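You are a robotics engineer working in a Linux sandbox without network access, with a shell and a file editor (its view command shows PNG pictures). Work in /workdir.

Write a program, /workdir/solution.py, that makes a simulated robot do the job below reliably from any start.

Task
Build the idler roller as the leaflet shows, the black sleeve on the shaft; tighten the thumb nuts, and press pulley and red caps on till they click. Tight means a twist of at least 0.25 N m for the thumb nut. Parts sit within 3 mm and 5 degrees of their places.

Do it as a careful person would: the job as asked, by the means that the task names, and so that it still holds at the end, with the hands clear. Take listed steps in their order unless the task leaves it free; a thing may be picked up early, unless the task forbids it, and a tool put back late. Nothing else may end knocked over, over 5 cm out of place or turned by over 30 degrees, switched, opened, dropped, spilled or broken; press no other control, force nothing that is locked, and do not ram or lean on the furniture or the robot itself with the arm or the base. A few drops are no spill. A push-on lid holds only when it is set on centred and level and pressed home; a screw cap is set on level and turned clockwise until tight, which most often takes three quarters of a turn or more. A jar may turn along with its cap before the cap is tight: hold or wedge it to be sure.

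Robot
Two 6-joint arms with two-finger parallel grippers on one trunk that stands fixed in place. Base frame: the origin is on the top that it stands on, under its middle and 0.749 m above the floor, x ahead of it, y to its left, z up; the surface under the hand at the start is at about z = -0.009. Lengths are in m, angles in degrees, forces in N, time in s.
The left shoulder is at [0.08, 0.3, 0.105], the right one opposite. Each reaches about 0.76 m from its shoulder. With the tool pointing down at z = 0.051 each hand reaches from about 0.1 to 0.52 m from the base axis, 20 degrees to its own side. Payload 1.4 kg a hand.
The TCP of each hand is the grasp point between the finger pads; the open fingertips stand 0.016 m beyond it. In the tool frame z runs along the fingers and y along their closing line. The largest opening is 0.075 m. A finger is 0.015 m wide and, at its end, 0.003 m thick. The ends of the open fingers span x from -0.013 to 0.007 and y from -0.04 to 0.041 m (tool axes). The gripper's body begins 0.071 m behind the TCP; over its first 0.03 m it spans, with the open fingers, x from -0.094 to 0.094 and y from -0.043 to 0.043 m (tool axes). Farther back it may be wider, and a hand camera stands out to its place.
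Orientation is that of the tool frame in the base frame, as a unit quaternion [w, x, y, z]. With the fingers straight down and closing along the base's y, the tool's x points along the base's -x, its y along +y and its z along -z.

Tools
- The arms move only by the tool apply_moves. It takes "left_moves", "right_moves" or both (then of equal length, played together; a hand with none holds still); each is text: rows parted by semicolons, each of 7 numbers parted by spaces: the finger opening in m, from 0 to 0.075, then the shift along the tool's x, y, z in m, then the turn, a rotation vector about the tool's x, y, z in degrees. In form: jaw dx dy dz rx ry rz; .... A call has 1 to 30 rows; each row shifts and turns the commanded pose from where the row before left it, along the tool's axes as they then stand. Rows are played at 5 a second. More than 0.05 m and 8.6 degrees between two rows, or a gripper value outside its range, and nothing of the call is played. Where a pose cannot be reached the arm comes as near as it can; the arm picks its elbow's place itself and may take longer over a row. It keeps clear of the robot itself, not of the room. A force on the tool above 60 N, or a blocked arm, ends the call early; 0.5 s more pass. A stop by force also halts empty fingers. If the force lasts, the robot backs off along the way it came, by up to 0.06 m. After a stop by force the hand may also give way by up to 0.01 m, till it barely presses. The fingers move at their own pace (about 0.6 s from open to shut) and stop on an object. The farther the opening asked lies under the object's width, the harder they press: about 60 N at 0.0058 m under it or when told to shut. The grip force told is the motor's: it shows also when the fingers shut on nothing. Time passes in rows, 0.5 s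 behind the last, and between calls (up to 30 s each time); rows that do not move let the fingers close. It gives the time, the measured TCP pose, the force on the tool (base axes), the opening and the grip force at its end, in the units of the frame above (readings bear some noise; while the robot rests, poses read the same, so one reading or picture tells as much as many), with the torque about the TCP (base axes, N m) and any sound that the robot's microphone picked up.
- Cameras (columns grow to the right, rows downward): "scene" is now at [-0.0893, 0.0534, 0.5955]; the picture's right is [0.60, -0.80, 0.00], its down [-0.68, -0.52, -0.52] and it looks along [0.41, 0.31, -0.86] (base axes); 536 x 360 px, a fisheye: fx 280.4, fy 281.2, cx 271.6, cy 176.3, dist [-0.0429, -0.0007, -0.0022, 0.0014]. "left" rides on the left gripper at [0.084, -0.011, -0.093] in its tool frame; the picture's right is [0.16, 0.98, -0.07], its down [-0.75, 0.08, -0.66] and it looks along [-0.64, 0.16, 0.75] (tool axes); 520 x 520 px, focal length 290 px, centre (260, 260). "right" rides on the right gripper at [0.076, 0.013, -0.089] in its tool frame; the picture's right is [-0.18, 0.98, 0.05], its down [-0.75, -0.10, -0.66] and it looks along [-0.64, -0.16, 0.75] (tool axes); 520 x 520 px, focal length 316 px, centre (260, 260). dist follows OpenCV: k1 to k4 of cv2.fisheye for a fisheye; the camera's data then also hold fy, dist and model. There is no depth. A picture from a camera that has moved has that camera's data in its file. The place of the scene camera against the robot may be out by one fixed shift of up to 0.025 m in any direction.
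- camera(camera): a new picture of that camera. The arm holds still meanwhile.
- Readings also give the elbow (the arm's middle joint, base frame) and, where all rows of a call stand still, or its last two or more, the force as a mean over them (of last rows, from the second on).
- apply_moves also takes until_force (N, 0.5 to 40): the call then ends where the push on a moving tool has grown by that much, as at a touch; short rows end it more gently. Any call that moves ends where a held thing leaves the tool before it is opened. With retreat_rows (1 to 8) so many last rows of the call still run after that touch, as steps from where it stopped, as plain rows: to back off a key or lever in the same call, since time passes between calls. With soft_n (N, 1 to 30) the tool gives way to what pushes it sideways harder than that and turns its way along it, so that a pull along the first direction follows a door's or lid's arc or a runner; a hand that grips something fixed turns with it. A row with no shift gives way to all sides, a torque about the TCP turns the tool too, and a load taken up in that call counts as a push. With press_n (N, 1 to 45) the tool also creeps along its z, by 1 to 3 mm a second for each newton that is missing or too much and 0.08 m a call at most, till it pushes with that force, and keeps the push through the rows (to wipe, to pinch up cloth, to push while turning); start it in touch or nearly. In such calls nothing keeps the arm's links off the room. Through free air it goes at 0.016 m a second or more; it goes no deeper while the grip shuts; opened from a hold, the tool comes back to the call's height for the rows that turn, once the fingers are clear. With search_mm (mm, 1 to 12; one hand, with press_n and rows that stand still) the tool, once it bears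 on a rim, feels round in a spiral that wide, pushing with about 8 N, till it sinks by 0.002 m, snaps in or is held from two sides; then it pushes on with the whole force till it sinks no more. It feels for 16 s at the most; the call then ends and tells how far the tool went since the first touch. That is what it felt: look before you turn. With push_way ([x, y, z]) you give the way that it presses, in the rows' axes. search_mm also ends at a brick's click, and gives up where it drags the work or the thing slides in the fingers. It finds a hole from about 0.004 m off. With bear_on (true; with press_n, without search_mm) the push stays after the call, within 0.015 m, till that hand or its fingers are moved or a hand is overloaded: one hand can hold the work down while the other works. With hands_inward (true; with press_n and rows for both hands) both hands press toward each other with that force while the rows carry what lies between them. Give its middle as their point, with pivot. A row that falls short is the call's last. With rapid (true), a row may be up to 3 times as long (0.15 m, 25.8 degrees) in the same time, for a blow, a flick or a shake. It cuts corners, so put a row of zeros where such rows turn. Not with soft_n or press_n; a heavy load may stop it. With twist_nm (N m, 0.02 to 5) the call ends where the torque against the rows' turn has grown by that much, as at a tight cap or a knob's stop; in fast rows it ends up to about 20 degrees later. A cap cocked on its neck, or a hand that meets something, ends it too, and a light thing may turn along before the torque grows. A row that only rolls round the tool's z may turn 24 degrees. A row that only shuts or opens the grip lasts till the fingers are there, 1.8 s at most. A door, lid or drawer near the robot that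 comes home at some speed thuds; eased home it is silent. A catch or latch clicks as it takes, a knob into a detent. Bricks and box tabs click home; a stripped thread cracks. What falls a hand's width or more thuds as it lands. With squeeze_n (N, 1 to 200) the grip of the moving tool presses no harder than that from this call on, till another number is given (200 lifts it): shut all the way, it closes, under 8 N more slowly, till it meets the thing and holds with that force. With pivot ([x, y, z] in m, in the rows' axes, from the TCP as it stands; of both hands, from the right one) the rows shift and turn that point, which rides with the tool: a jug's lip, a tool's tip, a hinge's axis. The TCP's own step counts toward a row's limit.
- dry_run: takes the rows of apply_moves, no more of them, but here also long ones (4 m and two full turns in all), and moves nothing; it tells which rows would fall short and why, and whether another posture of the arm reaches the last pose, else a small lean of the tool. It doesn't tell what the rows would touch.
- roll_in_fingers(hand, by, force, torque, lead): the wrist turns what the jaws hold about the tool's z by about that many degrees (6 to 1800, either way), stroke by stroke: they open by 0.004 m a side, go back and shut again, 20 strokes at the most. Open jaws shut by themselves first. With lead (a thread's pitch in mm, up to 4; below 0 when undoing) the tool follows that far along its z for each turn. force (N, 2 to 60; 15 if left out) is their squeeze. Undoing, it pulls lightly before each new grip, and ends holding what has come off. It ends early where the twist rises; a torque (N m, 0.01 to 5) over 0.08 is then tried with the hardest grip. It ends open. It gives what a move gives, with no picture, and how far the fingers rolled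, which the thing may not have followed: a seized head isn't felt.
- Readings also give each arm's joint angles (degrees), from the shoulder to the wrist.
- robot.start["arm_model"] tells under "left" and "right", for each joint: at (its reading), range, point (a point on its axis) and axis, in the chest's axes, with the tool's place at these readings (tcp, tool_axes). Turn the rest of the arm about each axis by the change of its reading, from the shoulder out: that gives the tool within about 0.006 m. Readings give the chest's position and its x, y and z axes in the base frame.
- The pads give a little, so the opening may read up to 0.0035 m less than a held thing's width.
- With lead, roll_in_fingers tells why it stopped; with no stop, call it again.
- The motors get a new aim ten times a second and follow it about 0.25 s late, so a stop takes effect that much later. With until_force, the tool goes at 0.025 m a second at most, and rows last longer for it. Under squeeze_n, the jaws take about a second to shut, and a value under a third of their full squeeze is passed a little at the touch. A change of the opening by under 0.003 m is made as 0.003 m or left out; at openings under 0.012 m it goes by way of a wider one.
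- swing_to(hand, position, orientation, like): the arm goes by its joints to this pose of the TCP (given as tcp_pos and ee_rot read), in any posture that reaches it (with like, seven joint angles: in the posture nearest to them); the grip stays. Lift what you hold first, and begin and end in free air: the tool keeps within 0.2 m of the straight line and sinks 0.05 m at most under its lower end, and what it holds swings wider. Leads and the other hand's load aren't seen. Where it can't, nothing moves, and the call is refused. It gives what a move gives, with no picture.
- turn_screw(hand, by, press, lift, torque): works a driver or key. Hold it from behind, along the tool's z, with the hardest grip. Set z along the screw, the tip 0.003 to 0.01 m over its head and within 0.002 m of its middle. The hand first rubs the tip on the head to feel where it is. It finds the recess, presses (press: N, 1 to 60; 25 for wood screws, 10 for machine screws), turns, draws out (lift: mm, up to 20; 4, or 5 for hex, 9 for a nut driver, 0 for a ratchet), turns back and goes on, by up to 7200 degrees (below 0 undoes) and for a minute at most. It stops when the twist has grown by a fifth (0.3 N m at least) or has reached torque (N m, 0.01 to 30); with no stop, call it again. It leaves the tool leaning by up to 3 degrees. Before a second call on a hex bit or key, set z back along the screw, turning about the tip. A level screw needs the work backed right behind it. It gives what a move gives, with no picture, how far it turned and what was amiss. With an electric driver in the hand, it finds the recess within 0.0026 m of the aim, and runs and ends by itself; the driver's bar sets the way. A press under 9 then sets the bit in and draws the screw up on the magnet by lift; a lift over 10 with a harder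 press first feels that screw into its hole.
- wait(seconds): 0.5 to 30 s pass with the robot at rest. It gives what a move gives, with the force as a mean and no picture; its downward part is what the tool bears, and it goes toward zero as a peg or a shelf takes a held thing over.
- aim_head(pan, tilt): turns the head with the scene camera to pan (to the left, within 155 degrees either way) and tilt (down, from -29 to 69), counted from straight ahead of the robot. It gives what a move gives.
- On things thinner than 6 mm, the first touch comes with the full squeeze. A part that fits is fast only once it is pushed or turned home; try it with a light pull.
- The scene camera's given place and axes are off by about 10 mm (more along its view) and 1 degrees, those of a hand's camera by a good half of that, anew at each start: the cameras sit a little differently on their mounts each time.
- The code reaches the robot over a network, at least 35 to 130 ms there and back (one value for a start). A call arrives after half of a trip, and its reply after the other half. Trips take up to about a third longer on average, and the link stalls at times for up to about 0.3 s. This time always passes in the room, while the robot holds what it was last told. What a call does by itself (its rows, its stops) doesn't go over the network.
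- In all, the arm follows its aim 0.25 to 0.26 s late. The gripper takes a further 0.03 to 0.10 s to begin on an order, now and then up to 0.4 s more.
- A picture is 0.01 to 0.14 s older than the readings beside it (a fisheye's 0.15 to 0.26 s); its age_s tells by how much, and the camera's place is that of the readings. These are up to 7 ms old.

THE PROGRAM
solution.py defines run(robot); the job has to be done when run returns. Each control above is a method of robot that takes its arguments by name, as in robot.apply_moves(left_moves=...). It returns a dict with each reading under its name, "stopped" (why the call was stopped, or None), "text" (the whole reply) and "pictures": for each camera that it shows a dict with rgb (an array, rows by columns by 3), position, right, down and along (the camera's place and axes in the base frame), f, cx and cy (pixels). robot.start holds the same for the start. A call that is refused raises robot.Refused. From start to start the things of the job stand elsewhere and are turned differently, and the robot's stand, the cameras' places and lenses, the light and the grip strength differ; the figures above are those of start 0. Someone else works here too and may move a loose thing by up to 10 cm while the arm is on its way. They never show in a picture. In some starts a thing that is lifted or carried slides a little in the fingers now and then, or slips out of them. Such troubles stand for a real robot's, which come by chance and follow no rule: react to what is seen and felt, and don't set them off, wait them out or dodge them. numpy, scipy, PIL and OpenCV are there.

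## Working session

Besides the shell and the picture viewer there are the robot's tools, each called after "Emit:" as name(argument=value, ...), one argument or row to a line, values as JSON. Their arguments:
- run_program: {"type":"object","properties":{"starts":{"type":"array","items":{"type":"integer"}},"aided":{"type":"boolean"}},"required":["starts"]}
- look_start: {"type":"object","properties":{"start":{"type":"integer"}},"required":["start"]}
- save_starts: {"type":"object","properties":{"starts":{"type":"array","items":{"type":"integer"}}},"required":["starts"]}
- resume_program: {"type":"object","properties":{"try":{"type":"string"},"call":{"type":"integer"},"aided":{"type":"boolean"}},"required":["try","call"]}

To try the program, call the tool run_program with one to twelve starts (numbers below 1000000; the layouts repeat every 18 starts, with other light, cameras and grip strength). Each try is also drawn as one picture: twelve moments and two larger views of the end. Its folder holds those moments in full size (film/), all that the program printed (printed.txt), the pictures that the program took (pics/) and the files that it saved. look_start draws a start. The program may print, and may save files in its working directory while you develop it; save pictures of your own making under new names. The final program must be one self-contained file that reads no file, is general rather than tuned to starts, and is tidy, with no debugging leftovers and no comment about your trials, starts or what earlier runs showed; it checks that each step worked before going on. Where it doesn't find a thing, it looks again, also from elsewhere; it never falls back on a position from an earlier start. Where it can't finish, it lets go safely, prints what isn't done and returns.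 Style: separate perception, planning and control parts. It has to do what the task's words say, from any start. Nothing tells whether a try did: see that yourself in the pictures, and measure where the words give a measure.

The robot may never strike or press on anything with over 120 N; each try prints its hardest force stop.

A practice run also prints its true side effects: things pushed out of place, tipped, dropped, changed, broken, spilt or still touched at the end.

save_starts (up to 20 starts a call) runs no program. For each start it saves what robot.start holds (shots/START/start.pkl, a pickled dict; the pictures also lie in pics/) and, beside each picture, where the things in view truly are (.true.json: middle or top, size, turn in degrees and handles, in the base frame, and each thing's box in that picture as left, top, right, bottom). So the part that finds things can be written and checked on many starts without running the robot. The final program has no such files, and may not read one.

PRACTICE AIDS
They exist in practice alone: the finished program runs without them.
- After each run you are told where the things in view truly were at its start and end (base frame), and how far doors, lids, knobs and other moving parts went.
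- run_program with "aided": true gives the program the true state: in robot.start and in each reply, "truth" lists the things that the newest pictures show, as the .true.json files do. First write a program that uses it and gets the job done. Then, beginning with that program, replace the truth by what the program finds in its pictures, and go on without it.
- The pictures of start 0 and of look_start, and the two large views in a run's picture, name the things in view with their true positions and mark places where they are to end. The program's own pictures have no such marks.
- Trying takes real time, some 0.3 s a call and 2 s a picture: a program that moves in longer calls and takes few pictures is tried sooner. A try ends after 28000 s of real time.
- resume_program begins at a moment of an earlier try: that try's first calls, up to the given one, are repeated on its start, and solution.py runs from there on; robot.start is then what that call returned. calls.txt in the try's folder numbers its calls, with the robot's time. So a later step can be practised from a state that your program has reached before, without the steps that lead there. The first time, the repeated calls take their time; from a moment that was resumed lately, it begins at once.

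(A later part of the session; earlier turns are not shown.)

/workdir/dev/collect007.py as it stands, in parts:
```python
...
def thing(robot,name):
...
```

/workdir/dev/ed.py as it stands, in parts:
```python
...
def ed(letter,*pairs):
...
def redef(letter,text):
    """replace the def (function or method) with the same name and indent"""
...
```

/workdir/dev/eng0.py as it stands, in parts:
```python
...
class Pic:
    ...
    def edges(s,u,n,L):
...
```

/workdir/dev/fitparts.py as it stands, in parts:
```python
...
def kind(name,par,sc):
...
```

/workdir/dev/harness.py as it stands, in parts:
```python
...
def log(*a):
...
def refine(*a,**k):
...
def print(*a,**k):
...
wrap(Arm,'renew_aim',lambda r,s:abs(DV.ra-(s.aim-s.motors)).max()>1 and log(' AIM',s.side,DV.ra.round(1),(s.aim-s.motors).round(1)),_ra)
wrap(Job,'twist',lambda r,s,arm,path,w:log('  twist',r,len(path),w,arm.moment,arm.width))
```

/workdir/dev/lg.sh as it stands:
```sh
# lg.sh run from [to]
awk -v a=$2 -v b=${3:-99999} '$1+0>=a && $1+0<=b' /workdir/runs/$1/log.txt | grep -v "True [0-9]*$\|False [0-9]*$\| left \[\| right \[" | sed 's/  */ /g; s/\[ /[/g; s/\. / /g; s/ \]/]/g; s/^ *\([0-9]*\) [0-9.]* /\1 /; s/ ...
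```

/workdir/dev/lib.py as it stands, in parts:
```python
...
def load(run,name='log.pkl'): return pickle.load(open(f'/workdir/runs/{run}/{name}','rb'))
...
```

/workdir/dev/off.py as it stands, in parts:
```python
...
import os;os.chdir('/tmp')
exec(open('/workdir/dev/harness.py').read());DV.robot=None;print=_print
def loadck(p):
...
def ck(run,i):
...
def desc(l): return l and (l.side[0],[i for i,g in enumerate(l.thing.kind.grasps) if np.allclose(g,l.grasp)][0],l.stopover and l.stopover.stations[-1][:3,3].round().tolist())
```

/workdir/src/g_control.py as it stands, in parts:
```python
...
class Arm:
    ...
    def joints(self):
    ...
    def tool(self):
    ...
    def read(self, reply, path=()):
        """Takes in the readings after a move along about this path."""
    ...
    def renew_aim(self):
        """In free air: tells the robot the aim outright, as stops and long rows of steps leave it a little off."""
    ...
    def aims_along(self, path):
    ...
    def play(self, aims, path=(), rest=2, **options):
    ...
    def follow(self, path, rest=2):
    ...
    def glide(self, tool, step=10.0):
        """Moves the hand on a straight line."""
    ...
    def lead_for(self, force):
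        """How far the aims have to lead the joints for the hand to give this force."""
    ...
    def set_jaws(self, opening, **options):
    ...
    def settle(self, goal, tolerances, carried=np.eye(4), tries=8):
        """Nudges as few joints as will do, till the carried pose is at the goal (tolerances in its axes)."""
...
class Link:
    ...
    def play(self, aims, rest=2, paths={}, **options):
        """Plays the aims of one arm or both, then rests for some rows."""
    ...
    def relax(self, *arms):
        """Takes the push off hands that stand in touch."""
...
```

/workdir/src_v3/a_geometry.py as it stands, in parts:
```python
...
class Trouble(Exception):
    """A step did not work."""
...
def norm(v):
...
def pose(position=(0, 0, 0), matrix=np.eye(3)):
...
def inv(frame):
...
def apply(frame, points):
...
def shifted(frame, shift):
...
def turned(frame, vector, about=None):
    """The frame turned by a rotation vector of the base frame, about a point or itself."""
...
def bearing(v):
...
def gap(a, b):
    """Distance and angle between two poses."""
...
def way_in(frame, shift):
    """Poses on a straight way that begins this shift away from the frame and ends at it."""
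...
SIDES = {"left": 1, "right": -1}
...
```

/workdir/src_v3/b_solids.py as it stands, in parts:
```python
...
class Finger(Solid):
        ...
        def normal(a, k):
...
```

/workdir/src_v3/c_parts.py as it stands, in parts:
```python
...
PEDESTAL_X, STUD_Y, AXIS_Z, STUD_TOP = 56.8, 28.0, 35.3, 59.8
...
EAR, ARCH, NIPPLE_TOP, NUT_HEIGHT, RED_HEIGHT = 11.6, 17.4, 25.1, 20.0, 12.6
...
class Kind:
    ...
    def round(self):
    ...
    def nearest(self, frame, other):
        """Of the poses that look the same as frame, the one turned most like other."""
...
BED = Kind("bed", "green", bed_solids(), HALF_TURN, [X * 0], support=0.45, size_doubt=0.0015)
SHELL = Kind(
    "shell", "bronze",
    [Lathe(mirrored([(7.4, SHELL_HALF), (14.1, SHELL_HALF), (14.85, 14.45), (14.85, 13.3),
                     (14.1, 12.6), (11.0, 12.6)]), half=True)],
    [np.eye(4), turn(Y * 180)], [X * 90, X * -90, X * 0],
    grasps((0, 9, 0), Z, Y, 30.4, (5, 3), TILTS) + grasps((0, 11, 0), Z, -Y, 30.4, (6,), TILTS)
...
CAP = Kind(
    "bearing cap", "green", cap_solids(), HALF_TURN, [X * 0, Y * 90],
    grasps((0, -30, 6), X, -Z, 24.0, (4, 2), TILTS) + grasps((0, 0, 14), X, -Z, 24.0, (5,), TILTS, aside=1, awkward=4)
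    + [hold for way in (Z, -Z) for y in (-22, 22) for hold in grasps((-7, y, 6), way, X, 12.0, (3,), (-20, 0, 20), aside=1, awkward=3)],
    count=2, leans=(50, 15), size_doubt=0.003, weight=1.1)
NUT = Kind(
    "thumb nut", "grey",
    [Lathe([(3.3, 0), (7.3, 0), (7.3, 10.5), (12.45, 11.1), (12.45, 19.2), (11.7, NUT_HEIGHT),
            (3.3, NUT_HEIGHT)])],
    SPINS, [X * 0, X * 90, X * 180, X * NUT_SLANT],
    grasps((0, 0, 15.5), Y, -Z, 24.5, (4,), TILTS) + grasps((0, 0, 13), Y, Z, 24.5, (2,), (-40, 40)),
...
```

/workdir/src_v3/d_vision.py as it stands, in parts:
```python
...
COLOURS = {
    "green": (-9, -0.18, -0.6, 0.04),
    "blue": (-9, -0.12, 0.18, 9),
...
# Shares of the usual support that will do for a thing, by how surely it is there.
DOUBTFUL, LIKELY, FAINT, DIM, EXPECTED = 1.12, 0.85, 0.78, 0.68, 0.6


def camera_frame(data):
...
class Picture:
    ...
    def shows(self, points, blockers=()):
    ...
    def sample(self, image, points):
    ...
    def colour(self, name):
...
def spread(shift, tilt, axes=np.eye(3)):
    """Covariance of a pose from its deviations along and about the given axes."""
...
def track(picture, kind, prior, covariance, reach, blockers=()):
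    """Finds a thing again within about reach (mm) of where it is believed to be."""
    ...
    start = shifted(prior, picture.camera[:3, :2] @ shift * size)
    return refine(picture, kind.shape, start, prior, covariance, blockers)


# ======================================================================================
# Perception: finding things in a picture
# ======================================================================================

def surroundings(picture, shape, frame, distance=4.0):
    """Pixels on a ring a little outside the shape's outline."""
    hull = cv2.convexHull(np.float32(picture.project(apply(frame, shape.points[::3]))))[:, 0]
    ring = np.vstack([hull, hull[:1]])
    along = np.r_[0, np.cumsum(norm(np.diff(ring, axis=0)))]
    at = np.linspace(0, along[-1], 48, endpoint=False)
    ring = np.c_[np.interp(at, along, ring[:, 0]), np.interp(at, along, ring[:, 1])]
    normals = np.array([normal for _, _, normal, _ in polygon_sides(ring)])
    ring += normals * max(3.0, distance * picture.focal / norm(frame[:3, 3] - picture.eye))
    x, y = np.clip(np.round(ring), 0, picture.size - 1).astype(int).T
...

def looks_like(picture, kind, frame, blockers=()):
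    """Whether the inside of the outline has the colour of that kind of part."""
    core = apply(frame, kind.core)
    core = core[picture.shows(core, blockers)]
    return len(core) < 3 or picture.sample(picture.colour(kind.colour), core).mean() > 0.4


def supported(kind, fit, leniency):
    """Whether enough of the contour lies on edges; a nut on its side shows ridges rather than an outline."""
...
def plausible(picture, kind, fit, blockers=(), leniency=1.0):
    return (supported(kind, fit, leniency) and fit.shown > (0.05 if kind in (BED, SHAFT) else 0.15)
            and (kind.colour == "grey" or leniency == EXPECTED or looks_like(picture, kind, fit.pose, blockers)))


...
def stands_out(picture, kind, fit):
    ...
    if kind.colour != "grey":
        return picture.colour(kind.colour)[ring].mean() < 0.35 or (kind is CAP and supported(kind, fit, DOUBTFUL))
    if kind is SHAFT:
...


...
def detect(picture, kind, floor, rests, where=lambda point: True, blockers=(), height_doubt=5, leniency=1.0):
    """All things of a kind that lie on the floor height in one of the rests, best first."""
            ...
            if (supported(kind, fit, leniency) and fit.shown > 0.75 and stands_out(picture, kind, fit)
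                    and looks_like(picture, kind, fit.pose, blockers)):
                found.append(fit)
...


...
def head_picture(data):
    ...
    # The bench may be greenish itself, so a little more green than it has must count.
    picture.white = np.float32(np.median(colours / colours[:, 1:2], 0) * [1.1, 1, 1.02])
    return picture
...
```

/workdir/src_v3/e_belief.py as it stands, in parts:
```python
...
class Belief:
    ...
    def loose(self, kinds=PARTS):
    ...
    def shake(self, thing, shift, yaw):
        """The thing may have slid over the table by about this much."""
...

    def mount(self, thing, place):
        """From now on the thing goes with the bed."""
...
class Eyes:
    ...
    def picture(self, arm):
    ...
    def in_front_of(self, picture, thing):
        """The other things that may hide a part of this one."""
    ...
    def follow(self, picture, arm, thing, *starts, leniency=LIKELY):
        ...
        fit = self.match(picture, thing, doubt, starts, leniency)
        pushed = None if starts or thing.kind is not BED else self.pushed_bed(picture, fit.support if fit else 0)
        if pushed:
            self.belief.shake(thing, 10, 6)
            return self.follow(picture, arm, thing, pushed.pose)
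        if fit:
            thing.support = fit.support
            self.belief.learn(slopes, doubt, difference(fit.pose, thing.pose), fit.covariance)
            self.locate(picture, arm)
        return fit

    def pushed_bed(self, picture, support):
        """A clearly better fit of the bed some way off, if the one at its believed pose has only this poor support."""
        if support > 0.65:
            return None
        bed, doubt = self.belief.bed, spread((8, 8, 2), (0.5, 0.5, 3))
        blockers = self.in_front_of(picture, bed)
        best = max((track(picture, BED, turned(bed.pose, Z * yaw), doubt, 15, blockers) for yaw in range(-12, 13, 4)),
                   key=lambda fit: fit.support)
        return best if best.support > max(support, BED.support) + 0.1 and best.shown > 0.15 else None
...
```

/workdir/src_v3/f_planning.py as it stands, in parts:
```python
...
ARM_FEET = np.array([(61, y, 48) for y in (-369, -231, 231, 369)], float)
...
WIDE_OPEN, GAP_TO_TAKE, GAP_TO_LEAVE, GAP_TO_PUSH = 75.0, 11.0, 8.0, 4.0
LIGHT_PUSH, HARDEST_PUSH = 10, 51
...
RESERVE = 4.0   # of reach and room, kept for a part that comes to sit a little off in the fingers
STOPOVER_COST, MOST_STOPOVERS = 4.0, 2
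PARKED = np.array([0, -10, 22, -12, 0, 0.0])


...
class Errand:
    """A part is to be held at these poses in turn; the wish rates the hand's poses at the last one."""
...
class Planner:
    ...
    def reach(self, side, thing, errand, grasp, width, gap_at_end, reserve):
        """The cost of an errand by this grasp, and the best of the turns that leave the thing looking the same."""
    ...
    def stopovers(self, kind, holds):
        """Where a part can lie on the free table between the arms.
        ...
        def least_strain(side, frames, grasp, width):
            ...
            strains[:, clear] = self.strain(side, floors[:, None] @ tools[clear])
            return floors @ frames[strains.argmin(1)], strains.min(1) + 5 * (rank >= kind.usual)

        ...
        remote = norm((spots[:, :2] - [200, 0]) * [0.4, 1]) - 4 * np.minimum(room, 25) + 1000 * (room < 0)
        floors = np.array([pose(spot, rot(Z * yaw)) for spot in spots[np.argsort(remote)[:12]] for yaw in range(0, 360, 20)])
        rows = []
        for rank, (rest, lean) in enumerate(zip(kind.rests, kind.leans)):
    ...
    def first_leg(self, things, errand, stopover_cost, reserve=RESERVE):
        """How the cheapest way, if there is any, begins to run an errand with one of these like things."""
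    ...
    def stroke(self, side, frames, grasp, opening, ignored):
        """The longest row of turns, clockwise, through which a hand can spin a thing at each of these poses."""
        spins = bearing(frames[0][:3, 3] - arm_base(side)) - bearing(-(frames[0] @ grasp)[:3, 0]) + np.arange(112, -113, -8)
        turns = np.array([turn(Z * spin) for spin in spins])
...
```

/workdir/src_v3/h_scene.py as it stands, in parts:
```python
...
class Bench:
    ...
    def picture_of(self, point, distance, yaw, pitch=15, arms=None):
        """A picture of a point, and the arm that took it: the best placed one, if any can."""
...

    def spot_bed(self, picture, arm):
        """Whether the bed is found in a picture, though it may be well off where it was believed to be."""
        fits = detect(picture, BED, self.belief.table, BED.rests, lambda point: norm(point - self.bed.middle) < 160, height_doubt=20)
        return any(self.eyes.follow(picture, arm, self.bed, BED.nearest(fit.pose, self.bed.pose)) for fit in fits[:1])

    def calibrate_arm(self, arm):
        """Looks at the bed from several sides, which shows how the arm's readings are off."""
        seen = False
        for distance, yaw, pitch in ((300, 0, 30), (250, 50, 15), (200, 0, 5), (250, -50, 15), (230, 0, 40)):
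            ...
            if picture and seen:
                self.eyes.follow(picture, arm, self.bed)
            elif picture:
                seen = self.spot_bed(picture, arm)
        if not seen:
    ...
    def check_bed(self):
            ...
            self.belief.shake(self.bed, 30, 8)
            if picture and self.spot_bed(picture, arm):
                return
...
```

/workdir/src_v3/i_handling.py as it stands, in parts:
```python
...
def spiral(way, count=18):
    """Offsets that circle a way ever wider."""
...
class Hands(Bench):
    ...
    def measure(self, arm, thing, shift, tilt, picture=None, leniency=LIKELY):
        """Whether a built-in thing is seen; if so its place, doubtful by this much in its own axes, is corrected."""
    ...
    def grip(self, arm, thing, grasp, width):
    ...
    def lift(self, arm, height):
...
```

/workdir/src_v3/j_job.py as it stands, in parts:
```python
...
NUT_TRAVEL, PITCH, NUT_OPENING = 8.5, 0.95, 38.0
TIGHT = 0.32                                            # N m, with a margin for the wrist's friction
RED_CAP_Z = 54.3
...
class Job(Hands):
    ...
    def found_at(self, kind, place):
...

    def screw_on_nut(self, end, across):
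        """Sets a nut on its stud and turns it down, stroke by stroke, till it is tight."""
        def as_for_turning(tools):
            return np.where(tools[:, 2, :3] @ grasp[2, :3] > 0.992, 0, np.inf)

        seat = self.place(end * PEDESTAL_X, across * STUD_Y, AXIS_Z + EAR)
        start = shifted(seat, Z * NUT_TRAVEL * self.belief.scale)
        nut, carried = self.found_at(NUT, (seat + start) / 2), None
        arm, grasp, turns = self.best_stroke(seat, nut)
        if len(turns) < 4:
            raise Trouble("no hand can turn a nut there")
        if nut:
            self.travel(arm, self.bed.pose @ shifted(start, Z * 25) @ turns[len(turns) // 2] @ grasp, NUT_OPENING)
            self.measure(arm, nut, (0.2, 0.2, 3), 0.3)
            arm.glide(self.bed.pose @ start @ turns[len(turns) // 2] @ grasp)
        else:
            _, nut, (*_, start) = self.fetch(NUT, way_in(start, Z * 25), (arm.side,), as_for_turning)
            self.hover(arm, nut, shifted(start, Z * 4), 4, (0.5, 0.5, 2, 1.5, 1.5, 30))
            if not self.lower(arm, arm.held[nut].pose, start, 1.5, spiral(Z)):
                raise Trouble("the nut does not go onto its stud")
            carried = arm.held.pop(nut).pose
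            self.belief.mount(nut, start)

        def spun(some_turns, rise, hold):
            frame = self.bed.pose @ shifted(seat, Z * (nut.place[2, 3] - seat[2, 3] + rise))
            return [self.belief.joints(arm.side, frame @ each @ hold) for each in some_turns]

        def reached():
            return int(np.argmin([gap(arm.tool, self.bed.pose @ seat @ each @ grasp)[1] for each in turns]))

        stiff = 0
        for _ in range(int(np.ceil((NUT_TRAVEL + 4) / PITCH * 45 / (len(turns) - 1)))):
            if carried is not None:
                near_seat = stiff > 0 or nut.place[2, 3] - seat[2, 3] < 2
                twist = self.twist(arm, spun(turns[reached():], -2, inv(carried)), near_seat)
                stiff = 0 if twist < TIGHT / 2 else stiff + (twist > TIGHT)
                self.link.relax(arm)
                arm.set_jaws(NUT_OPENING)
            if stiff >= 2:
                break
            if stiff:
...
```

```bash
cd /workdir && cat > /tmp/e1.py <<'EOF'
exec(open('/workdir/dev/ed.py').read())
ed('d','"green": (-9, -0.18,','"green": (-9, -0.13,','[1.1, 1, 1.02]','[1.046, 1, 1.02]',
'''DOUBTFUL, LIKELY, FAINT, DIM, EXPECTED = 1.12, 0.85, 0.78, 0.68, 0.6
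''','''DOUBTFUL, LIKELY, FAINT, DIM, EXPECTED = 1.12, 0.85, 0.78, 0.68, 0.6
PLAIN = 0.66    # support at which the outline alone tells the green things, whose colour may be pale
''',
'''def looks_like(picture, kind, frame, blockers=()):
    """Whether the inside of the outline has the colour of that kind of part."""
    core = apply(frame, kind.core)
    core = core[picture.shows(core, blockers)]
    return len(core) < 3 or picture.sample(picture.colour(kind.colour), core).mean() > 0.4
''','''def unmistakable(kind, fit):
    return kind.colour == "green" and fit.support > PLAIN


def looks_like(picture, kind, fit, blockers=()):
    """Whether the inside of the outline has the colour of that kind of part."""
    core = apply(fit.pose, kind.core)
    core = core[picture.shows(core, blockers)]
    return len(core) < 3 or picture.sample(picture.colour(kind.colour), core).mean() > 0.4 or unmistakable(kind, fit)
''',
'or looks_like(picture, kind, fit.pose, blockers)))','or looks_like(picture, kind, fit, blockers)))',
'and looks_like(picture, kind, fit.pose, blockers)):','and looks_like(picture, kind, fit, blockers)):',
'or (kind is CAP and supported(kind, fit, DOUBTFUL))','or unmistakable(kind, fit)',
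'''    return refine(picture, kind.shape, start, prior, covariance, blockers)

''','''    return refine(picture, kind.shape, start, prior, covariance, blockers)


def refit_bed(picture, frame, blockers=()):
    """The best fit of the bed some way round a pose, at which its outline may have caught wrong edges."""
    def best(starts, *rivals):
        fits = [track(picture, BED, start, spread(12, (2.5, 2.5, 4)), 14, blockers) for start in starts]
        return max(*rivals, *fits, key=lambda fit: fit.support * (fit.shown > 0.15))

    fit, random = best([turned(frame, Z * yaw) for yaw in range(-12, 13, 4)]), np.random.default_rng(0)
    for _ in range(4):
        fit = best([shifted(turned(fit.pose, random.normal(0, (2, 2, 4)), pivot), (pivot - picture.eye) * random.normal(0, 0.05))
                    for pivot in apply(fit.pose, random.choice(BED.shape.points, 3))], fit)
    return fit

''')
ed('e','''        pushed = None if starts or thing.kind is not BED else self.pushed_bed(picture, fit.support if fit else 0)
        if pushed:
            self.belief.shake(thing, 10, 6)
            return self.follow(picture, arm, thing, pushed.pose)
        if fit:
''','''        pushed = None if starts or thing.kind is not BED else self.pushed_bed(picture, fit.support if fit else 0)
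        if pushed:
            self.belief.shake(thing, 10, 6)
            fit = self.follow(picture, arm, thing, pushed.pose)
            if not fit and pushed.support > PLAIN:
                self.belief.distrust(arm.side)
        elif fit:
''','''    def mount(self, thing, place):''','''    def distrust(self, side):
        """The arm's errors are less well known than was thought."""
        slot = self.slots[side, "offsets"]
        self.covariance[slot, slot] += spread(0.7, 0.7)

    def mount(self, thing, place):''')
redef('e','''
    def pushed_bed(self, picture, support):
        """A clearly better fit of the bed some way off, if the one at its believed pose has only this poor support."""
        if support > PLAIN:
            return None
        best = refit_bed(picture, self.belief.bed.pose, self.in_front_of(picture, self.belief.bed))
        return best if best.support > max(support, BED.support) + 0.1 and best.shown > 0.15 else None
''')
redef('h','''
    def spot_bed(self, picture, arm):
        """Whether the bed is found in a picture, though it may be well off where it was believed to be."""
        fits = detect(picture, BED, self.belief.table, BED.rests, lambda point: norm(point - self.bed.middle) < 160,
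                      height_doubt=20, leniency=FAINT)
        frames = [BED.nearest(refit_bed(picture, fit.pose).pose, self.bed.pose) for fit in fits[:1]]
        return any(self.eyes.follow(picture, arm, self.bed, frame, leniency=DOUBTFUL) for frame in frames)
''')
EOF
python /tmp/e1.py; grep -n "Trouble\|RESULT" runs/058_start102/log.txt | tail -12 | cut -c1-120; grep "^1[0-9][0-9][0-9]" runs/058_start102/log.txt | grep " bed " | tail -42 | head -12 | cut -c1-120
```

```text
398: 433  708.7 == RESULT 6 True she[-52.5  -0.2  26. ]/0 she[53.1  1.5 26. ]/0 she[53.4  0.5 40. ]/180 sha[ 5.1  0.6 33
442: 490  794.4 == RESULT 7 True she[-52.5  -0.2  26. ]/0 she[53.1  1.5 26. ]/0 she[53.4  0.5 40. ]/180 she[-52.5  -0.2 
472: 518  833.8 == RESULT 8 True she[-52.5  -0.2  26. ]/0 she[53.1  1.5 26. ]/0 she[53.4  0.5 40. ]/180 she[-52.5  -0.2 
502: 546  869.0 == RESULT 9 True she[-52.5  -0.2  26. ]/0 she[53.1  1.5 26. ]/0 she[53.4  0.5 40. ]/180 she[-52.5  -0.2 
605: 693 1142.2 == RESULT 10 True she[-52.8  -0.2  26. ]/0 she[52.8  0.2 26. ]/0 she[52.8  0.2 40. ]/180 she[-52.8  -0.2
833: 923 1529.8 PRINT Trouble with the near right thumb nut: the nut is not seen on its stud.
861: 953 1575.0 PRINT Trouble with the near right thumb nut: the nut is not seen on its stud.
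868: 971 1607.5 PRINT Trouble with the near right thumb nut: the bed is not to be seen.
875: 989 1642.4 PRINT Trouble with the near right thumb nut: the bed is not to be seen.
882:1006 1675.7 PRINT Trouble with the near right thumb nut: the bed is not to be seen.
889:1024 1710.5 PRINT Trouble with the near right thumb nut: the bed is not to be seen.
891:1024 1710.5 == RESULT 11 False she[52.4  1.  26. ]/0 she[-53.1  -0.3  26. ]/0 she[-53.1  -0.3  40. ]/180 she[52.4  1
1000 1661.4     p222 bed NOT SEEN s0.12 v0.79 [-32.3 -24.8  -0.2  -0.    0.   -1.4] m0
1003 1668.6     p223 bed NOT SEEN s0.11 v0.58 [-29.9 -31.4  -0.6  -0.    0.1   0.3] m1
1006 1675.7     p224 bed NOT SEEN s0.12 v0.79 [-33.2 -23.4  -0.1  -0.    0.   -0.7] m0
1006 1675.7 PRINT Trouble with the near right thumb nut: the bed is not to be seen.
1011 1684.0     p225 bed NOT SEEN s0.08 v0.64 [-11.1 -51.6   0.1  -0.    0.   -0.7] m0
1014 1687.6     p226 bed NOT SEEN s0.07 v0.69 [-20.1 -23.3   0.3   0.   -0.   -0.3] m0
1017 1693.7     p227 bed NOT SEEN s0.12 v0.72 [-16.  -40.4   0.3  -0.   -0.    0.7] m0
1020 1700.8     p228 bed NOT SEEN s0.10 v0.72 [-17.6 -39.8   0.2   0.   -0.1   0.9] m0
1024 1710.5     p229 bed NOT SEEN s0.09 v0.51 [ -7.7 -14.5   0.3  -0.   -0.   -0.1] m0
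1024 1710.5 PRINT Trouble with the near right thumb nut: the bed is not to be seen.
1024 1710.5 == RESULT 11 False she[52.4  1.  26. ]/0 she[-53.1  -0.3  26. ]/0 she[-53.1  -0.3  40. ]/180 she[52.4  1.  4
```

```bash
cd /workdir && cat > /tmp/e2.py <<'EOF'
exec(open('/workdir/dev/ed.py').read())
redef('h','''
    def spot_bed(self, picture, arm, leniency):
        """Whether the bed is found in a picture, though it may be well off where it was believed to be."""
        fits = detect(picture, BED, self.belief.table, BED.rests, lambda point: norm(point - self.bed.middle) < 160,
                      height_doubt=20, leniency=FAINT)
        frames = [BED.nearest(refit_bed(picture, fit.pose).pose, self.bed.pose) for fit in fits[:1]]
        return any(self.eyes.follow(picture, arm, self.bed, frame, leniency=leniency) for frame in frames)
''')
ed('h','''                self.eyes.follow(picture, arm, self.bed)
            elif picture:
                seen = self.spot_bed(picture, arm)''','''                self.eyes.follow(picture, arm, self.bed, leniency=DOUBTFUL)
            elif picture:
                seen = self.spot_bed(picture, arm, DOUBTFUL)''','if picture and self.spot_bed(picture, arm):','if picture and self.spot_bed(picture, arm, LIKELY):')
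EOF
python /tmp/e2.py; grep "  twist \|measure\|TRUTH" runs/058_start102/log.txt | awk '$1>693 && $1<925' | cut -c1-110 | awk 'NR%9<3' | head -36
```

```text
 716 1175.2   TRUTH thumb nut [ 53.1 -25.1  69. ] 116.0 3 belief [ 52.6 -23.9  69. ]
 718 1180.6   twist 0.08 3 False [0.06 0.21 0.08] 22.0
 737 1212.1   measure True thumb nut [ 52.5 -25.9  51.3]
 737 1212.1   TRUTH thumb nut [ 52.4 -26.4  59. ] -56.0 0 belief [ 52.5 -25.9  60.5]
 740 1218.5   twist 0.07 11 False [0.03 0.11 0.07] 22.0
 759 1250.3   measure True thumb nut [ 52.4 -25.9  51.1]
 759 1250.3   TRUTH thumb nut [ 52.4 -26.4  59. ] 63.0 0 belief [ 52.4 -25.9  60.3]
 762 1256.4   twist 0.08 11 False [-0.07  0.11  0.08] 22.0
 780 1286.2   measure True thumb nut [ 52.5 -25.9  50.8]
 780 1286.2   TRUTH thumb nut [ 52.4 -26.4  58. ] -179.0 0 belief [ 52.5 -25.9  60. ]
 783 1292.3   twist 0.06 11 False [-0.12  0.11  0.06] 22.0
 802 1323.5   measure True thumb nut [ 52.5 -25.9  50.3]
 802 1323.5   TRUTH thumb nut [ 52.4 -26.4  57. ] -60.0 0 belief [ 52.4 -25.9  59.6]
 805 1329.7   twist 0.07 11 False [-0.07  0.2   0.07] 22.0
 823 1359.8   measure True thumb nut [ 52.5 -25.9  49.8]
 823 1359.8   TRUTH thumb nut [ 52.4 -26.4  57. ] 60.0 0 belief [ 52.5 -25.9  59.1]
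 826 1366.0   twist 0.06 11 False [0.06 0.11 0.06] 22.0
 844 1395.9   measure True thumb nut [ 52.5 -25.9  49.3]
 844 1395.9   TRUTH thumb nut [ 52.4 -26.4  56. ] 179.0 0 belief [ 52.5 -25.9  58.6]
 847 1402.3   twist 0.04 11 False [0.02 0.14 0.04] 22.0
 865 1432.1   measure True thumb nut [ 52.4 -25.9  48.8]
 865 1432.1   TRUTH thumb nut [ 52.4 -26.4  55. ] -62.0 0 belief [ 52.4 -25.9  58.1]
 868 1438.5   twist 0.12 11 False [0.09 0.09 0.12] 22.0
 886 1468.6   measure True thumb nut [ 52.4 -25.9  48.3]
 886 1468.6   TRUTH thumb nut [ 52.4 -26.4  55. ] 56.0 0 belief [ 52.4 -25.9  57.5]
 889 1474.6   twist 0.08 11 False [0.02 0.08 0.08] 22.0
 907 1504.8   measure True thumb nut [ 52.5 -25.9  47.7]
 907 1504.8   TRUTH thumb nut [ 52.4 -26.4  54. ] 174.0 0 belief [ 52.5 -25.9  57. ]
 910 1511.1   twist 0.19 11 False [0.07 0.23 0.19] 22.0
 923 1529.8   TRUTH thumb nut [ 52.4 -25.5  54. ] 24.0 0 belief [ 52.5 -25.9  56.8]
```

```bash
cd /workdir && cat > /tmp/e3.py <<'EOF'
exec(open('/workdir/dev/ed.py').read())
redef('j','''
    def screw_on_nut(self, end, across):
        """Sets a nut on its stud and turns it down till it is tight."""
        def as_for_turning(tools):
            return np.where(tools[:, 2, :3] @ grasp[2, :3] > 0.992, 0, np.inf)

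        seat = self.place(end * PEDESTAL_X, across * STUD_Y, AXIS_Z + EAR)
        start = shifted(seat, Z * NUT_TRAVEL * self.belief.scale)
        nut, carried = self.found_at(NUT, (seat + start) / 2), None
        arm, grasp, turns = self.best_stroke(seat, nut)
        if len(turns) < 4:
            raise Trouble("no hand can turn a nut there")
        if nut:
            self.travel(arm, self.bed.pose @ shifted(start, Z * 25) @ turns[len(turns) // 2] @ grasp, NUT_OPENING)
            self.measure(arm, nut, (0.2, 0.2, 3), 0.3)
            arm.glide(self.bed.pose @ start @ turns[len(turns) // 2] @ grasp)
        else:
            _, nut, (*_, start) = self.fetch(NUT, way_in(start, Z * 25), (arm.side,), as_for_turning)
            self.hover(arm, nut, shifted(start, Z * 4), 4, (0.5, 0.5, 2, 1.5, 1.5, 30))
            if not self.lower(arm, arm.held[nut].pose, start, 1.5, spiral(Z)):
                raise Trouble("the nut does not go onto its stud")
            carried = arm.held.pop(nut).pose
            self.belief.mount(nut, start)
        tight = self.turn_down(arm, nut, seat, grasp, turns, carried)
        arm.set_jaws(NUT_OPENING)
        self.lift(arm, 30)
        if not tight:
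            raise Trouble("the nut does not get tight")
        for yaw in (40, -40, 0):
            if gap(nut.place, seat)[0] < 2:
                return self.belief.mount(nut, seat)
            picture, arm = self.picture_of(nut.middle, 190, yaw, pitch=30)
            if picture:
                self.measure(arm, nut, (0.2, 0.2, 3), 0.3, picture)
        raise Trouble("the nut does not run down to the cap")

    def turn_down(self, arm, nut, seat, grasp, turns, carried):
        """Whether a nut on its stud gets tight, stroke by stroke: two grips in a row have to feel it so."""
        def height():
            return nut.place[2, 3] - seat[2, 3]

        def spun(some_turns, rise, hold):
            frame = self.bed.pose @ shifted(seat, Z * (height() + rise))
            return [self.belief.joints(arm.side, frame @ each @ hold) for each in some_turns]

        def reached():
            return int(np.argmin([gap(arm.tool, self.bed.pose @ seat @ each @ grasp)[1] for each in turns]))

        stiff, lead = 0, PITCH * TURN_STEP / 360
        for travel in np.arange(0, NUT_TRAVEL + 4, lead * (len(turns) - 1)):
            if carried is not None:
                twist = self.twist(arm, spun(turns[reached():], -2, inv(carried)), self.retrying or travel > 2.5, stiff)
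                stiff = 0 if twist < TIGHT / 2 else stiff + (twist > TIGHT)
                self.link.relax(arm)
                arm.set_jaws(NUT_OPENING)
            if stiff >= 2:
                return True
            if stiff:
                arm.renew_aim()
            self.belief.mount(nut, shifted(seat, Z * max(0, height() - lead * reached())) @ turns[0])
            way_back = spun(turns[reached()::-1], 9, grasp)
            arm.follow(way_back)
            if gap(arm.tool, self.belief.tool(arm.side, way_back[-1]))[0] > 10:
                raise Trouble(f"something is in the {arm.side} hand's way")
            if not (self.measure(arm, nut, (0.2, 0.2, 1), 0.3) or self.measure(arm, nut, (0.4, 0.4, 3), 1, leniency=EXPECTED)):
                raise Trouble("the nut is not seen on its stud")
            arm.settle(nut.pose @ grasp, (1.2, 1.5, 1.5, 2, 2, 10))
            carried = self.grip(arm, nut, grasp, NUT.widths[0])
        return False
''')
redef('j','''
    def twist(self, arm, path, may_seat, stiff):
        """Turns the hand along a path, or till the nut is firm or the pads slip on it; returns the greatest twist felt.

        Where the nut may seat, the hand bears down so that the bed stays put, and turns a little at a time.
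        """
        aims, twists, done = np.array(arm.aims_along(path)) + arm.lead_for(-Z * LIGHT_PUSH * may_seat), np.zeros(1), 0
        while done < len(path) and twists[-1] < FIRM and sum(twists > TIGHT) < 3 and sum(twists > TIGHT / 2) < 7:
            rows = 1 if stiff or twists[-1] > TIGHT / 2 else 3 if may_seat else 15
            arm.play(aims[done:done + rows], path[done:done + rows], rest=int(rows == 1))
            twists, done = np.r_[twists, arm.moment[2]], done + rows
        return twists.max()
''')
ed('j','TIGHT = 0.32                                            # N m, with a margin for the wrist\'s friction','TIGHT, FIRM = 0.33, 0.44                                # N m as felt, the wrist\'s friction included')
ed('f','np.arange(112, -113, -8)','np.arange(112, -113, -TURN_STEP)','STOPOVER_COST, MOST_STOPOVERS = 4.0, 2\n','STOPOVER_COST, MOST_STOPOVERS = 4.0, 2\nTURN_STEP = 8\n')
ed('/workdir/dev/harness.py',"lambda r,s,arm,path,w:log('  twist',r,len(path),w,","lambda r,s,arm,path,*w:log('  twist',r,len(path),*w,")
EOF
python /tmp/e3.py; grep "Trouble\|LEG\|RESULT" runs/058_start99/log.txt | awk '$1>380' | cut -c1-130 | head -14;  grep "Trouble\|LEG\|RESULT" runs/058_start106/log.txt | awk '$1>700' | cut -c1-130 | head -16
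```

```text
 403  563.8  LEG pulley [419.  60.  13.] right [28] None
 490  678.8 == RESULT 5 True she[-52.4  -0.4  26. ]/0 she[52.8 -0.4 26. ]/0 sha[ 5.8 -0.2 33. ]/90 sle[ 1.4 -0.4 33. ]/90 pul[79.3
 490  678.8  LEG shell [449. 355.   5.] left [33] None
 529  729.6 == RESULT 6 True she[-52.4  -0.4  26. ]/0 she[52.8 -0.4 26. ]/0 she[52.8 -0.4 40. ]/180 sha[ 5.8 -0.2 33. ]/90 sle[ 1.
 529  729.6  LOWLEG shell [153. 121.   9.] left [22] [418.  60.  -1.]
 529  729.6  LEG shell [153. 121.   9.] left [22] [418.  60.  -1.]
 532  736.7 PRINT Trouble with the left upper shell: no hand can bring a shell to its place.
 556  770.6 PRINT Trouble with the left upper shell: no hand can bring a shell to its place.
 580  810.3 PRINT Trouble with the left upper shell: no hand can bring a shell to its place.
 604  848.6 PRINT Trouble with the left upper shell: no hand can bring a shell to its place.
 628  889.5 PRINT Trouble with the left upper shell: no hand can bring a shell to its place.
 652  930.9 PRINT Trouble with the left upper shell: no hand can bring a shell to its place.
 652  930.9 == RESULT 7 False she[52.8 -0.4 26. ]/0 she[52.8 -0.4 40. ]/180 sha[ 5.8 -0.2 33. ]/90 sle[ 1.4 -0.4 33. ]/90 pul[77.9
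 715  996.4  LEG shell [208. 120.   4.] right [27] [330. -30.  -3.]
 740 1035.4  LEG shell [329. -29.   4.] left [33] None
 775 1087.2 == RESULT 6 True she[55.8  0.5 27. ]/0 she[-55.8  -0.5  27. ]/0 she[55.2 -0.3 42. ]/180 sha[ 5.3 -1.  34. ]/90 sle[ 0.
 775 1087.2  LEG shell [594. 422.   8.] left [45] [215. 156.  14.]
 811 1132.5  LEG shell [209. 151.  12.] right [41] [122. 119.   1.]
 837 1169.9  LEG shell [119. 120.   4.] left [33] None
 868 1211.7 PRINT Trouble with the left upper shell: the bed is not where it was.
 897 1259.0  LEG shell [120. 118.   4.] left [26] [210. 120.  -3.]
 902 1264.2 PRINT Trouble with the left upper shell: the shell is not where it was.
 938 1330.4 PRINT Trouble with the left upper shell: no hand can bring a shell to its place.
 968 1388.2 PRINT Trouble with the left upper shell: no hand can bring a shell to its place.
 994 1444.7 PRINT Trouble with the left upper shell: no hand can bring a shell to its place.
1021 1500.9 PRINT Trouble with the left upper shell: no hand can bring a shell to its place.
1021 1500.9 == RESULT 7 False she[55.8  0.5 27. ]/0 she[-55.8  -0.5  27. ]/0 she[55.2 -0.3 42. ]/180 sha[ 5.3 -1.  34. ]/90 sle[ 0
```

```bash
cd /workdir && grep "Trouble\|LEG\|RESULT\|INSPECT" runs/058_start99/log.txt | awk '$1<380' | cut -c1-130 | head -24; W=140 sh dev/lg.sh 058_start99 529 556 | grep -v " bed \|cap \|nut " | head -24; python dev/show.py 058_start99 3 420 532:-:260 550:-:260 553:-:260
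```

```text
  84  126.0 == RESULT 0 True  bed [0.38, 0.138, 0.02] -119.0
  84  126.0  LEG shell [518. 446.   6.] left [5] None
 107  156.6 == RESULT 1 True she[52.8 -0.4 26. ]/0 bed [0.38, 0.138, 0.02] -119.0
 107  156.6  LEG shell [494. 385.   6.] left [30] [271. 143.   9.]
 120  175.6 PRINT Trouble with the left lower shell: stopped in row 4 (left hand): the held thing left the tool; the commanded pos
 144  208.7  INSPECT shell [498. 385.   6.] [ 0.92  0.39 -0.  ] 0.79 True
 144  208.7  LEG shell [547. 491.   6.] left [3] None
 153  217.5 PRINT Trouble with the left lower shell: the shell is not where it was.
 177  255.4  INSPECT shell [547. 491.   6.] [-0.55 -0.84  0.  ] 0.8 True
 177  255.4  LEG shell [498. 385.   6.] left [23] [143. 120.   9.]
 203  291.1  LEG shell [547. 491.   6.] left [3] None
 229  326.4 == RESULT 2 True she[-52.8   0.4  26. ]/0 she[52.8 -0.4 26. ]/0 bed [0.38, 0.138, 0.02] -119.0
 238  343.3  INSPECT shaft [626. 346.  12.] [-0.55 -0.84 -0.  ] 0.69 True
 238  343.3  LEG shaft [626. 346.  12.] left [13] None
 270  381.3 == RESULT 3 True she[-52.8   0.4  26. ]/0 she[52.8 -0.4 26. ]/0 sha[-20.6   0.   33. ]/90 bed [0.38, 0.138, 0.02] -119
 270  381.3  LEG sleeve [596. 418.  17.] left [3] [240. 150.   6.]
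 295  417.5  LEG sleeve [240. 150.   6.] right [2] None
 377  523.5 == RESULT 4 True she[-52.8   0.4  26. ]/0 she[52.8 -0.4 26. ]/0 sha[-19.2  -0.4  33. ]/90 sle[ 0.  0. 33.]/90 bed [0.3
 377  523.5  LEG pulley [539. 333.  17.] left [32] [420.  60.  14.]
529 shell s0.82 v0.66 [0.4 0.2 0.1 -0.1 -0.4 0.3] m0
529 measure True shell [52.5 0.2 32.9]
529 TRUTH shell [52.8 -0.4 40] -119.0 180 belief [52.5 0.2 39.8]
529 == RESULT 6 True she[-52.4 -0.4 26]/0 she[52.8 -0.4 26]/0 she[52.8 -0.4 40]/180 sha[5.8 -0.2 33]/90 sle[1.4 -0.4 33]/90 pul[77.9 -0.3 33
529 == CHECKPOINT the right upper shell cpu 71.1
529 == STEP 7 the left upper shell
532 shell s0.62 v1.00 [7.1 0.7 -0.5 -0.1 -0.3 0.6] m10
532 BETTER shell 0.62 [7 -0 -0 -0 82 -0.]
532 shell s0.85 v1.00 [0.1 0 -0.5 0 0.3 0] m0
532 PRINT Trouble with the left upper shell: no hand can bring a shell to its place.
532 at fetch:2407 < lay_upper_shell:2782 < persist:2574
541 shell NOT SEEN s0.36 v0.68 [-1.4 -0.9 -1.7 2.1 -1.6 1.9] m2
541 measure False shell [-52.9 0 32.9]
541 TRUTH shell [-52.4 -0.4 26] 61.0 0 belief [-52.9 -0 39.8]
544 shell NOT SEEN s0.43 v0.62 [0 -0.5 -3.3 -2.1 0.7 -0.7] m2
544 measure False shell [-52.9 0 32.9]
544 TRUTH shell [-52.4 -0.4 26] 61.0 0 belief [-52.9 -0 39.8]
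544 FOUND_AT shell False
556 INSPECT shell [161 122 2.] [-0 1 0.] 0.86 True
556 PRINT Trouble with the left upper shell: no hand can bring a shell to its place.
556 at fetch:2407 < lay_upper_shell:2782 < persist:2574
```

View /workdir/v/a.png

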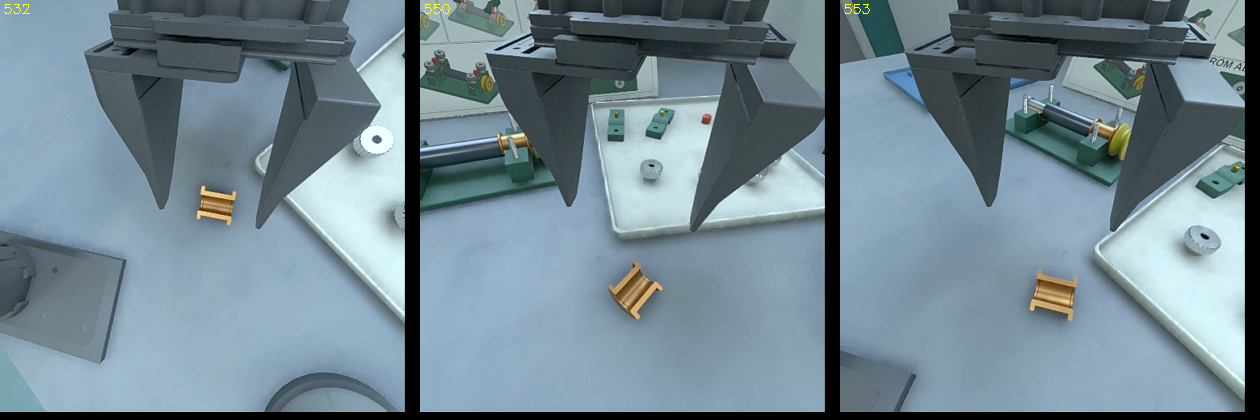

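```bash
cd /workdir && cat > /tmp/t52.py <<'EOF'
import re,time
exec(open('/workdir/dev/off.py').read())
for run,i,call in (('058_start99',6,556),('058_start106',6,938)):
    b=ck(run,i);R=[r for r in load(run,'pics.pkl') if 'side' in r]
    L=[l for l in open('/workdir/runs/%s/log.txt'%run) if 'INSPECT shell' in l and int(l[:4])>=call-2][:2];print(L)
    sh=b.belief.loose([SHELL])[0]
    v=[float(x) for x in re.findall(r'-?\d+\.?\d*',L[0][26:])]
    sh.pose=SHELL.lying(X*-90,bearing(v[3:5])-90,np.r_[v[:2],b.belief.table]);print(sh.pose[:3,2],sh.pose[2,1],sh.middle)
    def crosswise(tools): return np.where(abs(tools[:, :3, 1] @ b.bed.pose[:3, 0]) < 0.5, 0, np.inf)
    seat=b.place(-PEDESTAL_X,0,AXIS_Z,HOLLOW_DOWN);errand=Errand([b.bed.pose@p for p in way_in(seat,Z*35)],wish=crosswise)
    P=b.planner;holds=[(s,g,w) for s in SIDES for g,w in zip(SHELL.grasps,SHELL.widths)];n=len(SHELL.grasps)
    f=lambda a:' '.join('lr'[i//n]+str(i%n) for i in np.flatnonzero(np.isfinite(a)))
    print('end',f([P.reach(s,sh,errand,g,w,GAP_TO_LEAVE,1)[0] for s,g,w in holds]))
    print('start',f([P.reach(s,sh,Errand(way_in(sh.pose,Z*45)),g,w,GAP_TO_TAKE,1)[0] for s,g,w in holds]))
    lying,taking,leaning,leaving=P.stopovers(SHELL,holds)
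    print(np.unique(lying[:216,:2,3].round(-1),axis=0).tolist())
    for k in range(3): print(k,'take',f(taking[216*k:216*k+216].min(0)),'\n  leave',f(leaving[216*k:216*k+216].min(0)))
    t=time.time();print(desc(P.first_leg([sh],errand,4)),time.time()-t)
EOF
python /tmp/t52.py
```

```text
[' 556  770.6  INSPECT shell [161. 122.   2.] [-0.  1.  0.] 0.86 True\n', ' 580  810.3  INSPECT shell [161. 122.   1.] [0. 1. 0.] 0.85 True\n']
[0. 1. 0.] -1.0 [161.   122.     1.75]
end l33
start l2 l3 l4 l5 l6 l7 l8 l9 l10 l11 l12 l13 l14 l15 l16 l17 l34 l35 l36 l37 l38 l39 r6 r7 r8 r9 r10 r11 r12 r13 r14 r15 r34 r35 r36 r37 r38
[[120.0, 60.0], [120.0, 90.0], [240.0, 150.0], [270.0, 150.0], [390.0, -0.0], [420.0, 0.0], [420.0, 30.0], [420.0, 60.0], [450.0, 60.0], [450.0, 90.0], [480.0, 120.0], [480.0, 150.0]]
0 take l23 l24 l25 l26 l27 l28 l29 l30 l33 r23 r24 r25 r26 r27 r28 r29 r30 r33 
  leave l22 l23 l24 l25 l26 l27 l28 l29 l30 l31 l32 l33 l41 l42 r22 r23 r24 r25 r26 r27 r28 r29 r30 r31 r32 r33 r41 r42
1 take l7 l9 l10 l11 l13 l15 l17 l34 l35 l36 l37 l38 l39 l45 l46 r7 r9 r10 r11 r13 r15 r17 r34 r35 r36 r37 r38 r39 r45 r46 
  leave l7 l9 l10 l11 l13 l15 l17 l19 l21 l22 l23 l30 l31 l32 l34 l35 l36 l37 l38 l39 l40 l41 l42 l43 l44 l45 l46 l47 r7 r9 r10 r11 r13 r15 r17 r19 r21 r22 r23 r30 r31 r32 r34 r35 r36 r37 r38 r39 r40 r41 r42 r43 r44 r45 r46 r47
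2 take l40 l41 l42 l44 l46 l47 r40 r41 r42 r44 r46 r47 
  leave l40 l41 l42 l43 l44 l45 l46 l47 r40 r41 r42 r43 r44 r45 r46 r47
None 1.289701223373413
[' 938 1330.4  INSPECT shell [144. 207.   4.] [ 0.82 -0.57  0.  ] 0.76 True\n', ' 968 1388.2  INSPECT shell [144. 208.   4.] [ 0.82 -0.57 -0.  ] 0.73 True\n']
[ 0.82 -0.57  0.  ] -1.0 [144.   207.     4.16]
end l33
start r45
[[120.0, 90.0], [120.0, 120.0], [150.0, 120.0], [180.0, 120.0], [210.0, 90.0], [210.0, 120.0], [330.0, -30.0], [360.0, -30.0], [390.0, -30.0], [420.0, -0.0], [450.0, 0.0], [480.0, 30.0]]
0 take l23 l24 l25 l26 l27 l28 l29 l30 l33 r23 r24 r25 r26 r27 r28 r29 r30 r33 
  leave l22 l23 l24 l25 l26 l27 l28 l29 l30 l31 l32 l33 l40 l41 l42 r22 r23 r24 r25 r26 r27 r28 r29 r30 r31 r32 r33 r40 r41 r42
1 take l7 l9 l10 l11 l13 l15 l17 l34 l35 l36 l37 l38 l39 l45 l46 r7 r9 r10 r11 r13 r15 r17 r34 r35 r36 r37 r38 r39 r45 r46 
  leave l7 l9 l10 l11 l13 l15 l17 l19 l21 l22 l23 l30 l31 l32 l34 l35 l36 l37 l38 l39 l40 l41 l42 l43 l44 l45 l46 l47 r7 r9 r10 r11 r13 r15 r17 r19 r21 r22 r23 r30 r31 r32 r34 r35 r36 r37 r38 r39 r40 r41 r42 r43 r44 r45 r46 r47
2 take l40 l41 l42 l44 l46 l47 r40 r41 r42 r44 r46 r47 
  leave l40 l41 l42 l43 l44 l45 l46 l47 r40 r41 r42 r43 r44 r45 r46 r47
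('r', 45, [126.0, 86.0, 14.0]) 0.5746543407440186
```

```bash
cd /workdir && cat > /tmp/e4.py <<'EOF'
exec(open('/workdir/dev/ed.py').read())
ed('f','MOST_STOPOVERS = 4.0, 2','MOST_STOPOVERS = 4.0, 3',
"strains.min(1) + 5 * (rank >= kind.usual)","strains.min(1) + cramped + 5 * (rank >= kind.usual)",
"""for yaw in range(0, 360, 20)])
        rows = []""","""for yaw in range(0, 360, 20)])
        rows, cramped = [], (np.maximum(200 - cdist(floors[:, :2, 3], ARM_FEET[:, :2]).min(1), 0) / 50)**2""")
EOF
python /tmp/e4.py; python /tmp/t52.py | grep "^(\|^None"; grep -n "lean\|blocked\|Trouble" runs/058_start92/log.txt | cut -c1-330 | head; python dev/mv.py 058_start92 240 249 l; python dev/mv.py 058_start92 497 504 l
```

```text
('l', 11, [270.0, 150.0, 9.0]) 0.7622034549713135
('r', 45, [126.0, 86.0, 14.0]) 0.6270978450775146
234: 243  377.5   >> apply_moves {} the left forearm leant on something, up to 4 N
239: 245  379.9   >> apply_moves {} the left forearm leant on something, up to 11 N
244: 247  381.9   >> apply_moves {} the left forearm leant on something, up to 5 N
288: 324  486.9   >> apply_moves {} the left forearm leant on something, up to 19 N | stopped in row 6 (left hand): the arm was blocked; the commanded pose is now the measured one
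289: 324  486.9 PRINT Trouble with the pulley: stopped in row 6 (left hand): the arm was blocked; the commanded pose is now the measured one.
410: 479  711.2   >> apply_moves {} stopped in row 4 (right hand): the arm was blocked (hand on something outside); the commanded pose is now the measured one
413: 484  720.8 PRINT Trouble with the pulley: the pulley did not click.
421: 499  752.8   >> apply_moves {} the left forearm leant on something, up to 10 N
426: 501  754.9   >> apply_moves {} the left forearm leant on something, up to 8 N
431: 503  756.9   >> apply_moves {} the left forearm leant on something, up to 8 N
241 l s tip -567.2 -337.9 121.8 | lag 0.5 0.4 0.9 0.2 -0.8 0.6 | F 0 -0 2 M-0.02 | q 60 -10 22 -11 0 0
242 l aJ tip -116.7 -6.1 195.7 | lag -0.2 21.4 -1.5 -1.0 -1.9 0.9 | F -5 1 -2 M0.03 
243 l aJ tip -112.6 5.4 58.0 | lag 0.0 2.6 -0.7 0.6 -1.2 0.6 | F -2 1 1 M0.01 
245 l aJ tip -111.3 2.4 40.4 | lag 0.1 2.6 0.1 1.3 1.2 0.7 | F -3 1 1 M-0.03 
247 l aJ tip -105.0 -2.3 37.2 | lag -0.3 2.1 -1.5 0.8 1.0 0.3 | F -4 2 0 M-0.01 
249 l aJ tip -102.5 0.5 32.7 | lag -0.4 2.0 -1.6 0.3 1.3 0.3 | F -3 1 1 M-0.02 
497 l s tip -569.2 -339.9 121.8 | lag 0.1 0.4 0.9 0.2 0.9 -0.6 | F 1 0 1 M0.02 | q 60 -10 22 -12 -0 0
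498 l aJ tip -122.8 5.1 194.5 | lag -3.6 23.2 -1.5 -4.0 -4.6 1.9 | F -5 1 -0 M0.01 
499 l aJ tip -90.8 2.1 43.2 | lag 0.1 1.4 0.0 0.4 -1.4 -0.2 | F -1 1 2 M0.01 
501 l aJ tip -89.1 4.5 37.9 | lag 0.8 1.5 1.8 0.8 1.2 0.7 | F 1 -0 1 M-0.01 
503 l aJ tip -83.3 -1.7 32.4 | lag -0.3 1.4 0.7 -0.0 1.2 0.8 | F 1 0 2 M0.00 
```

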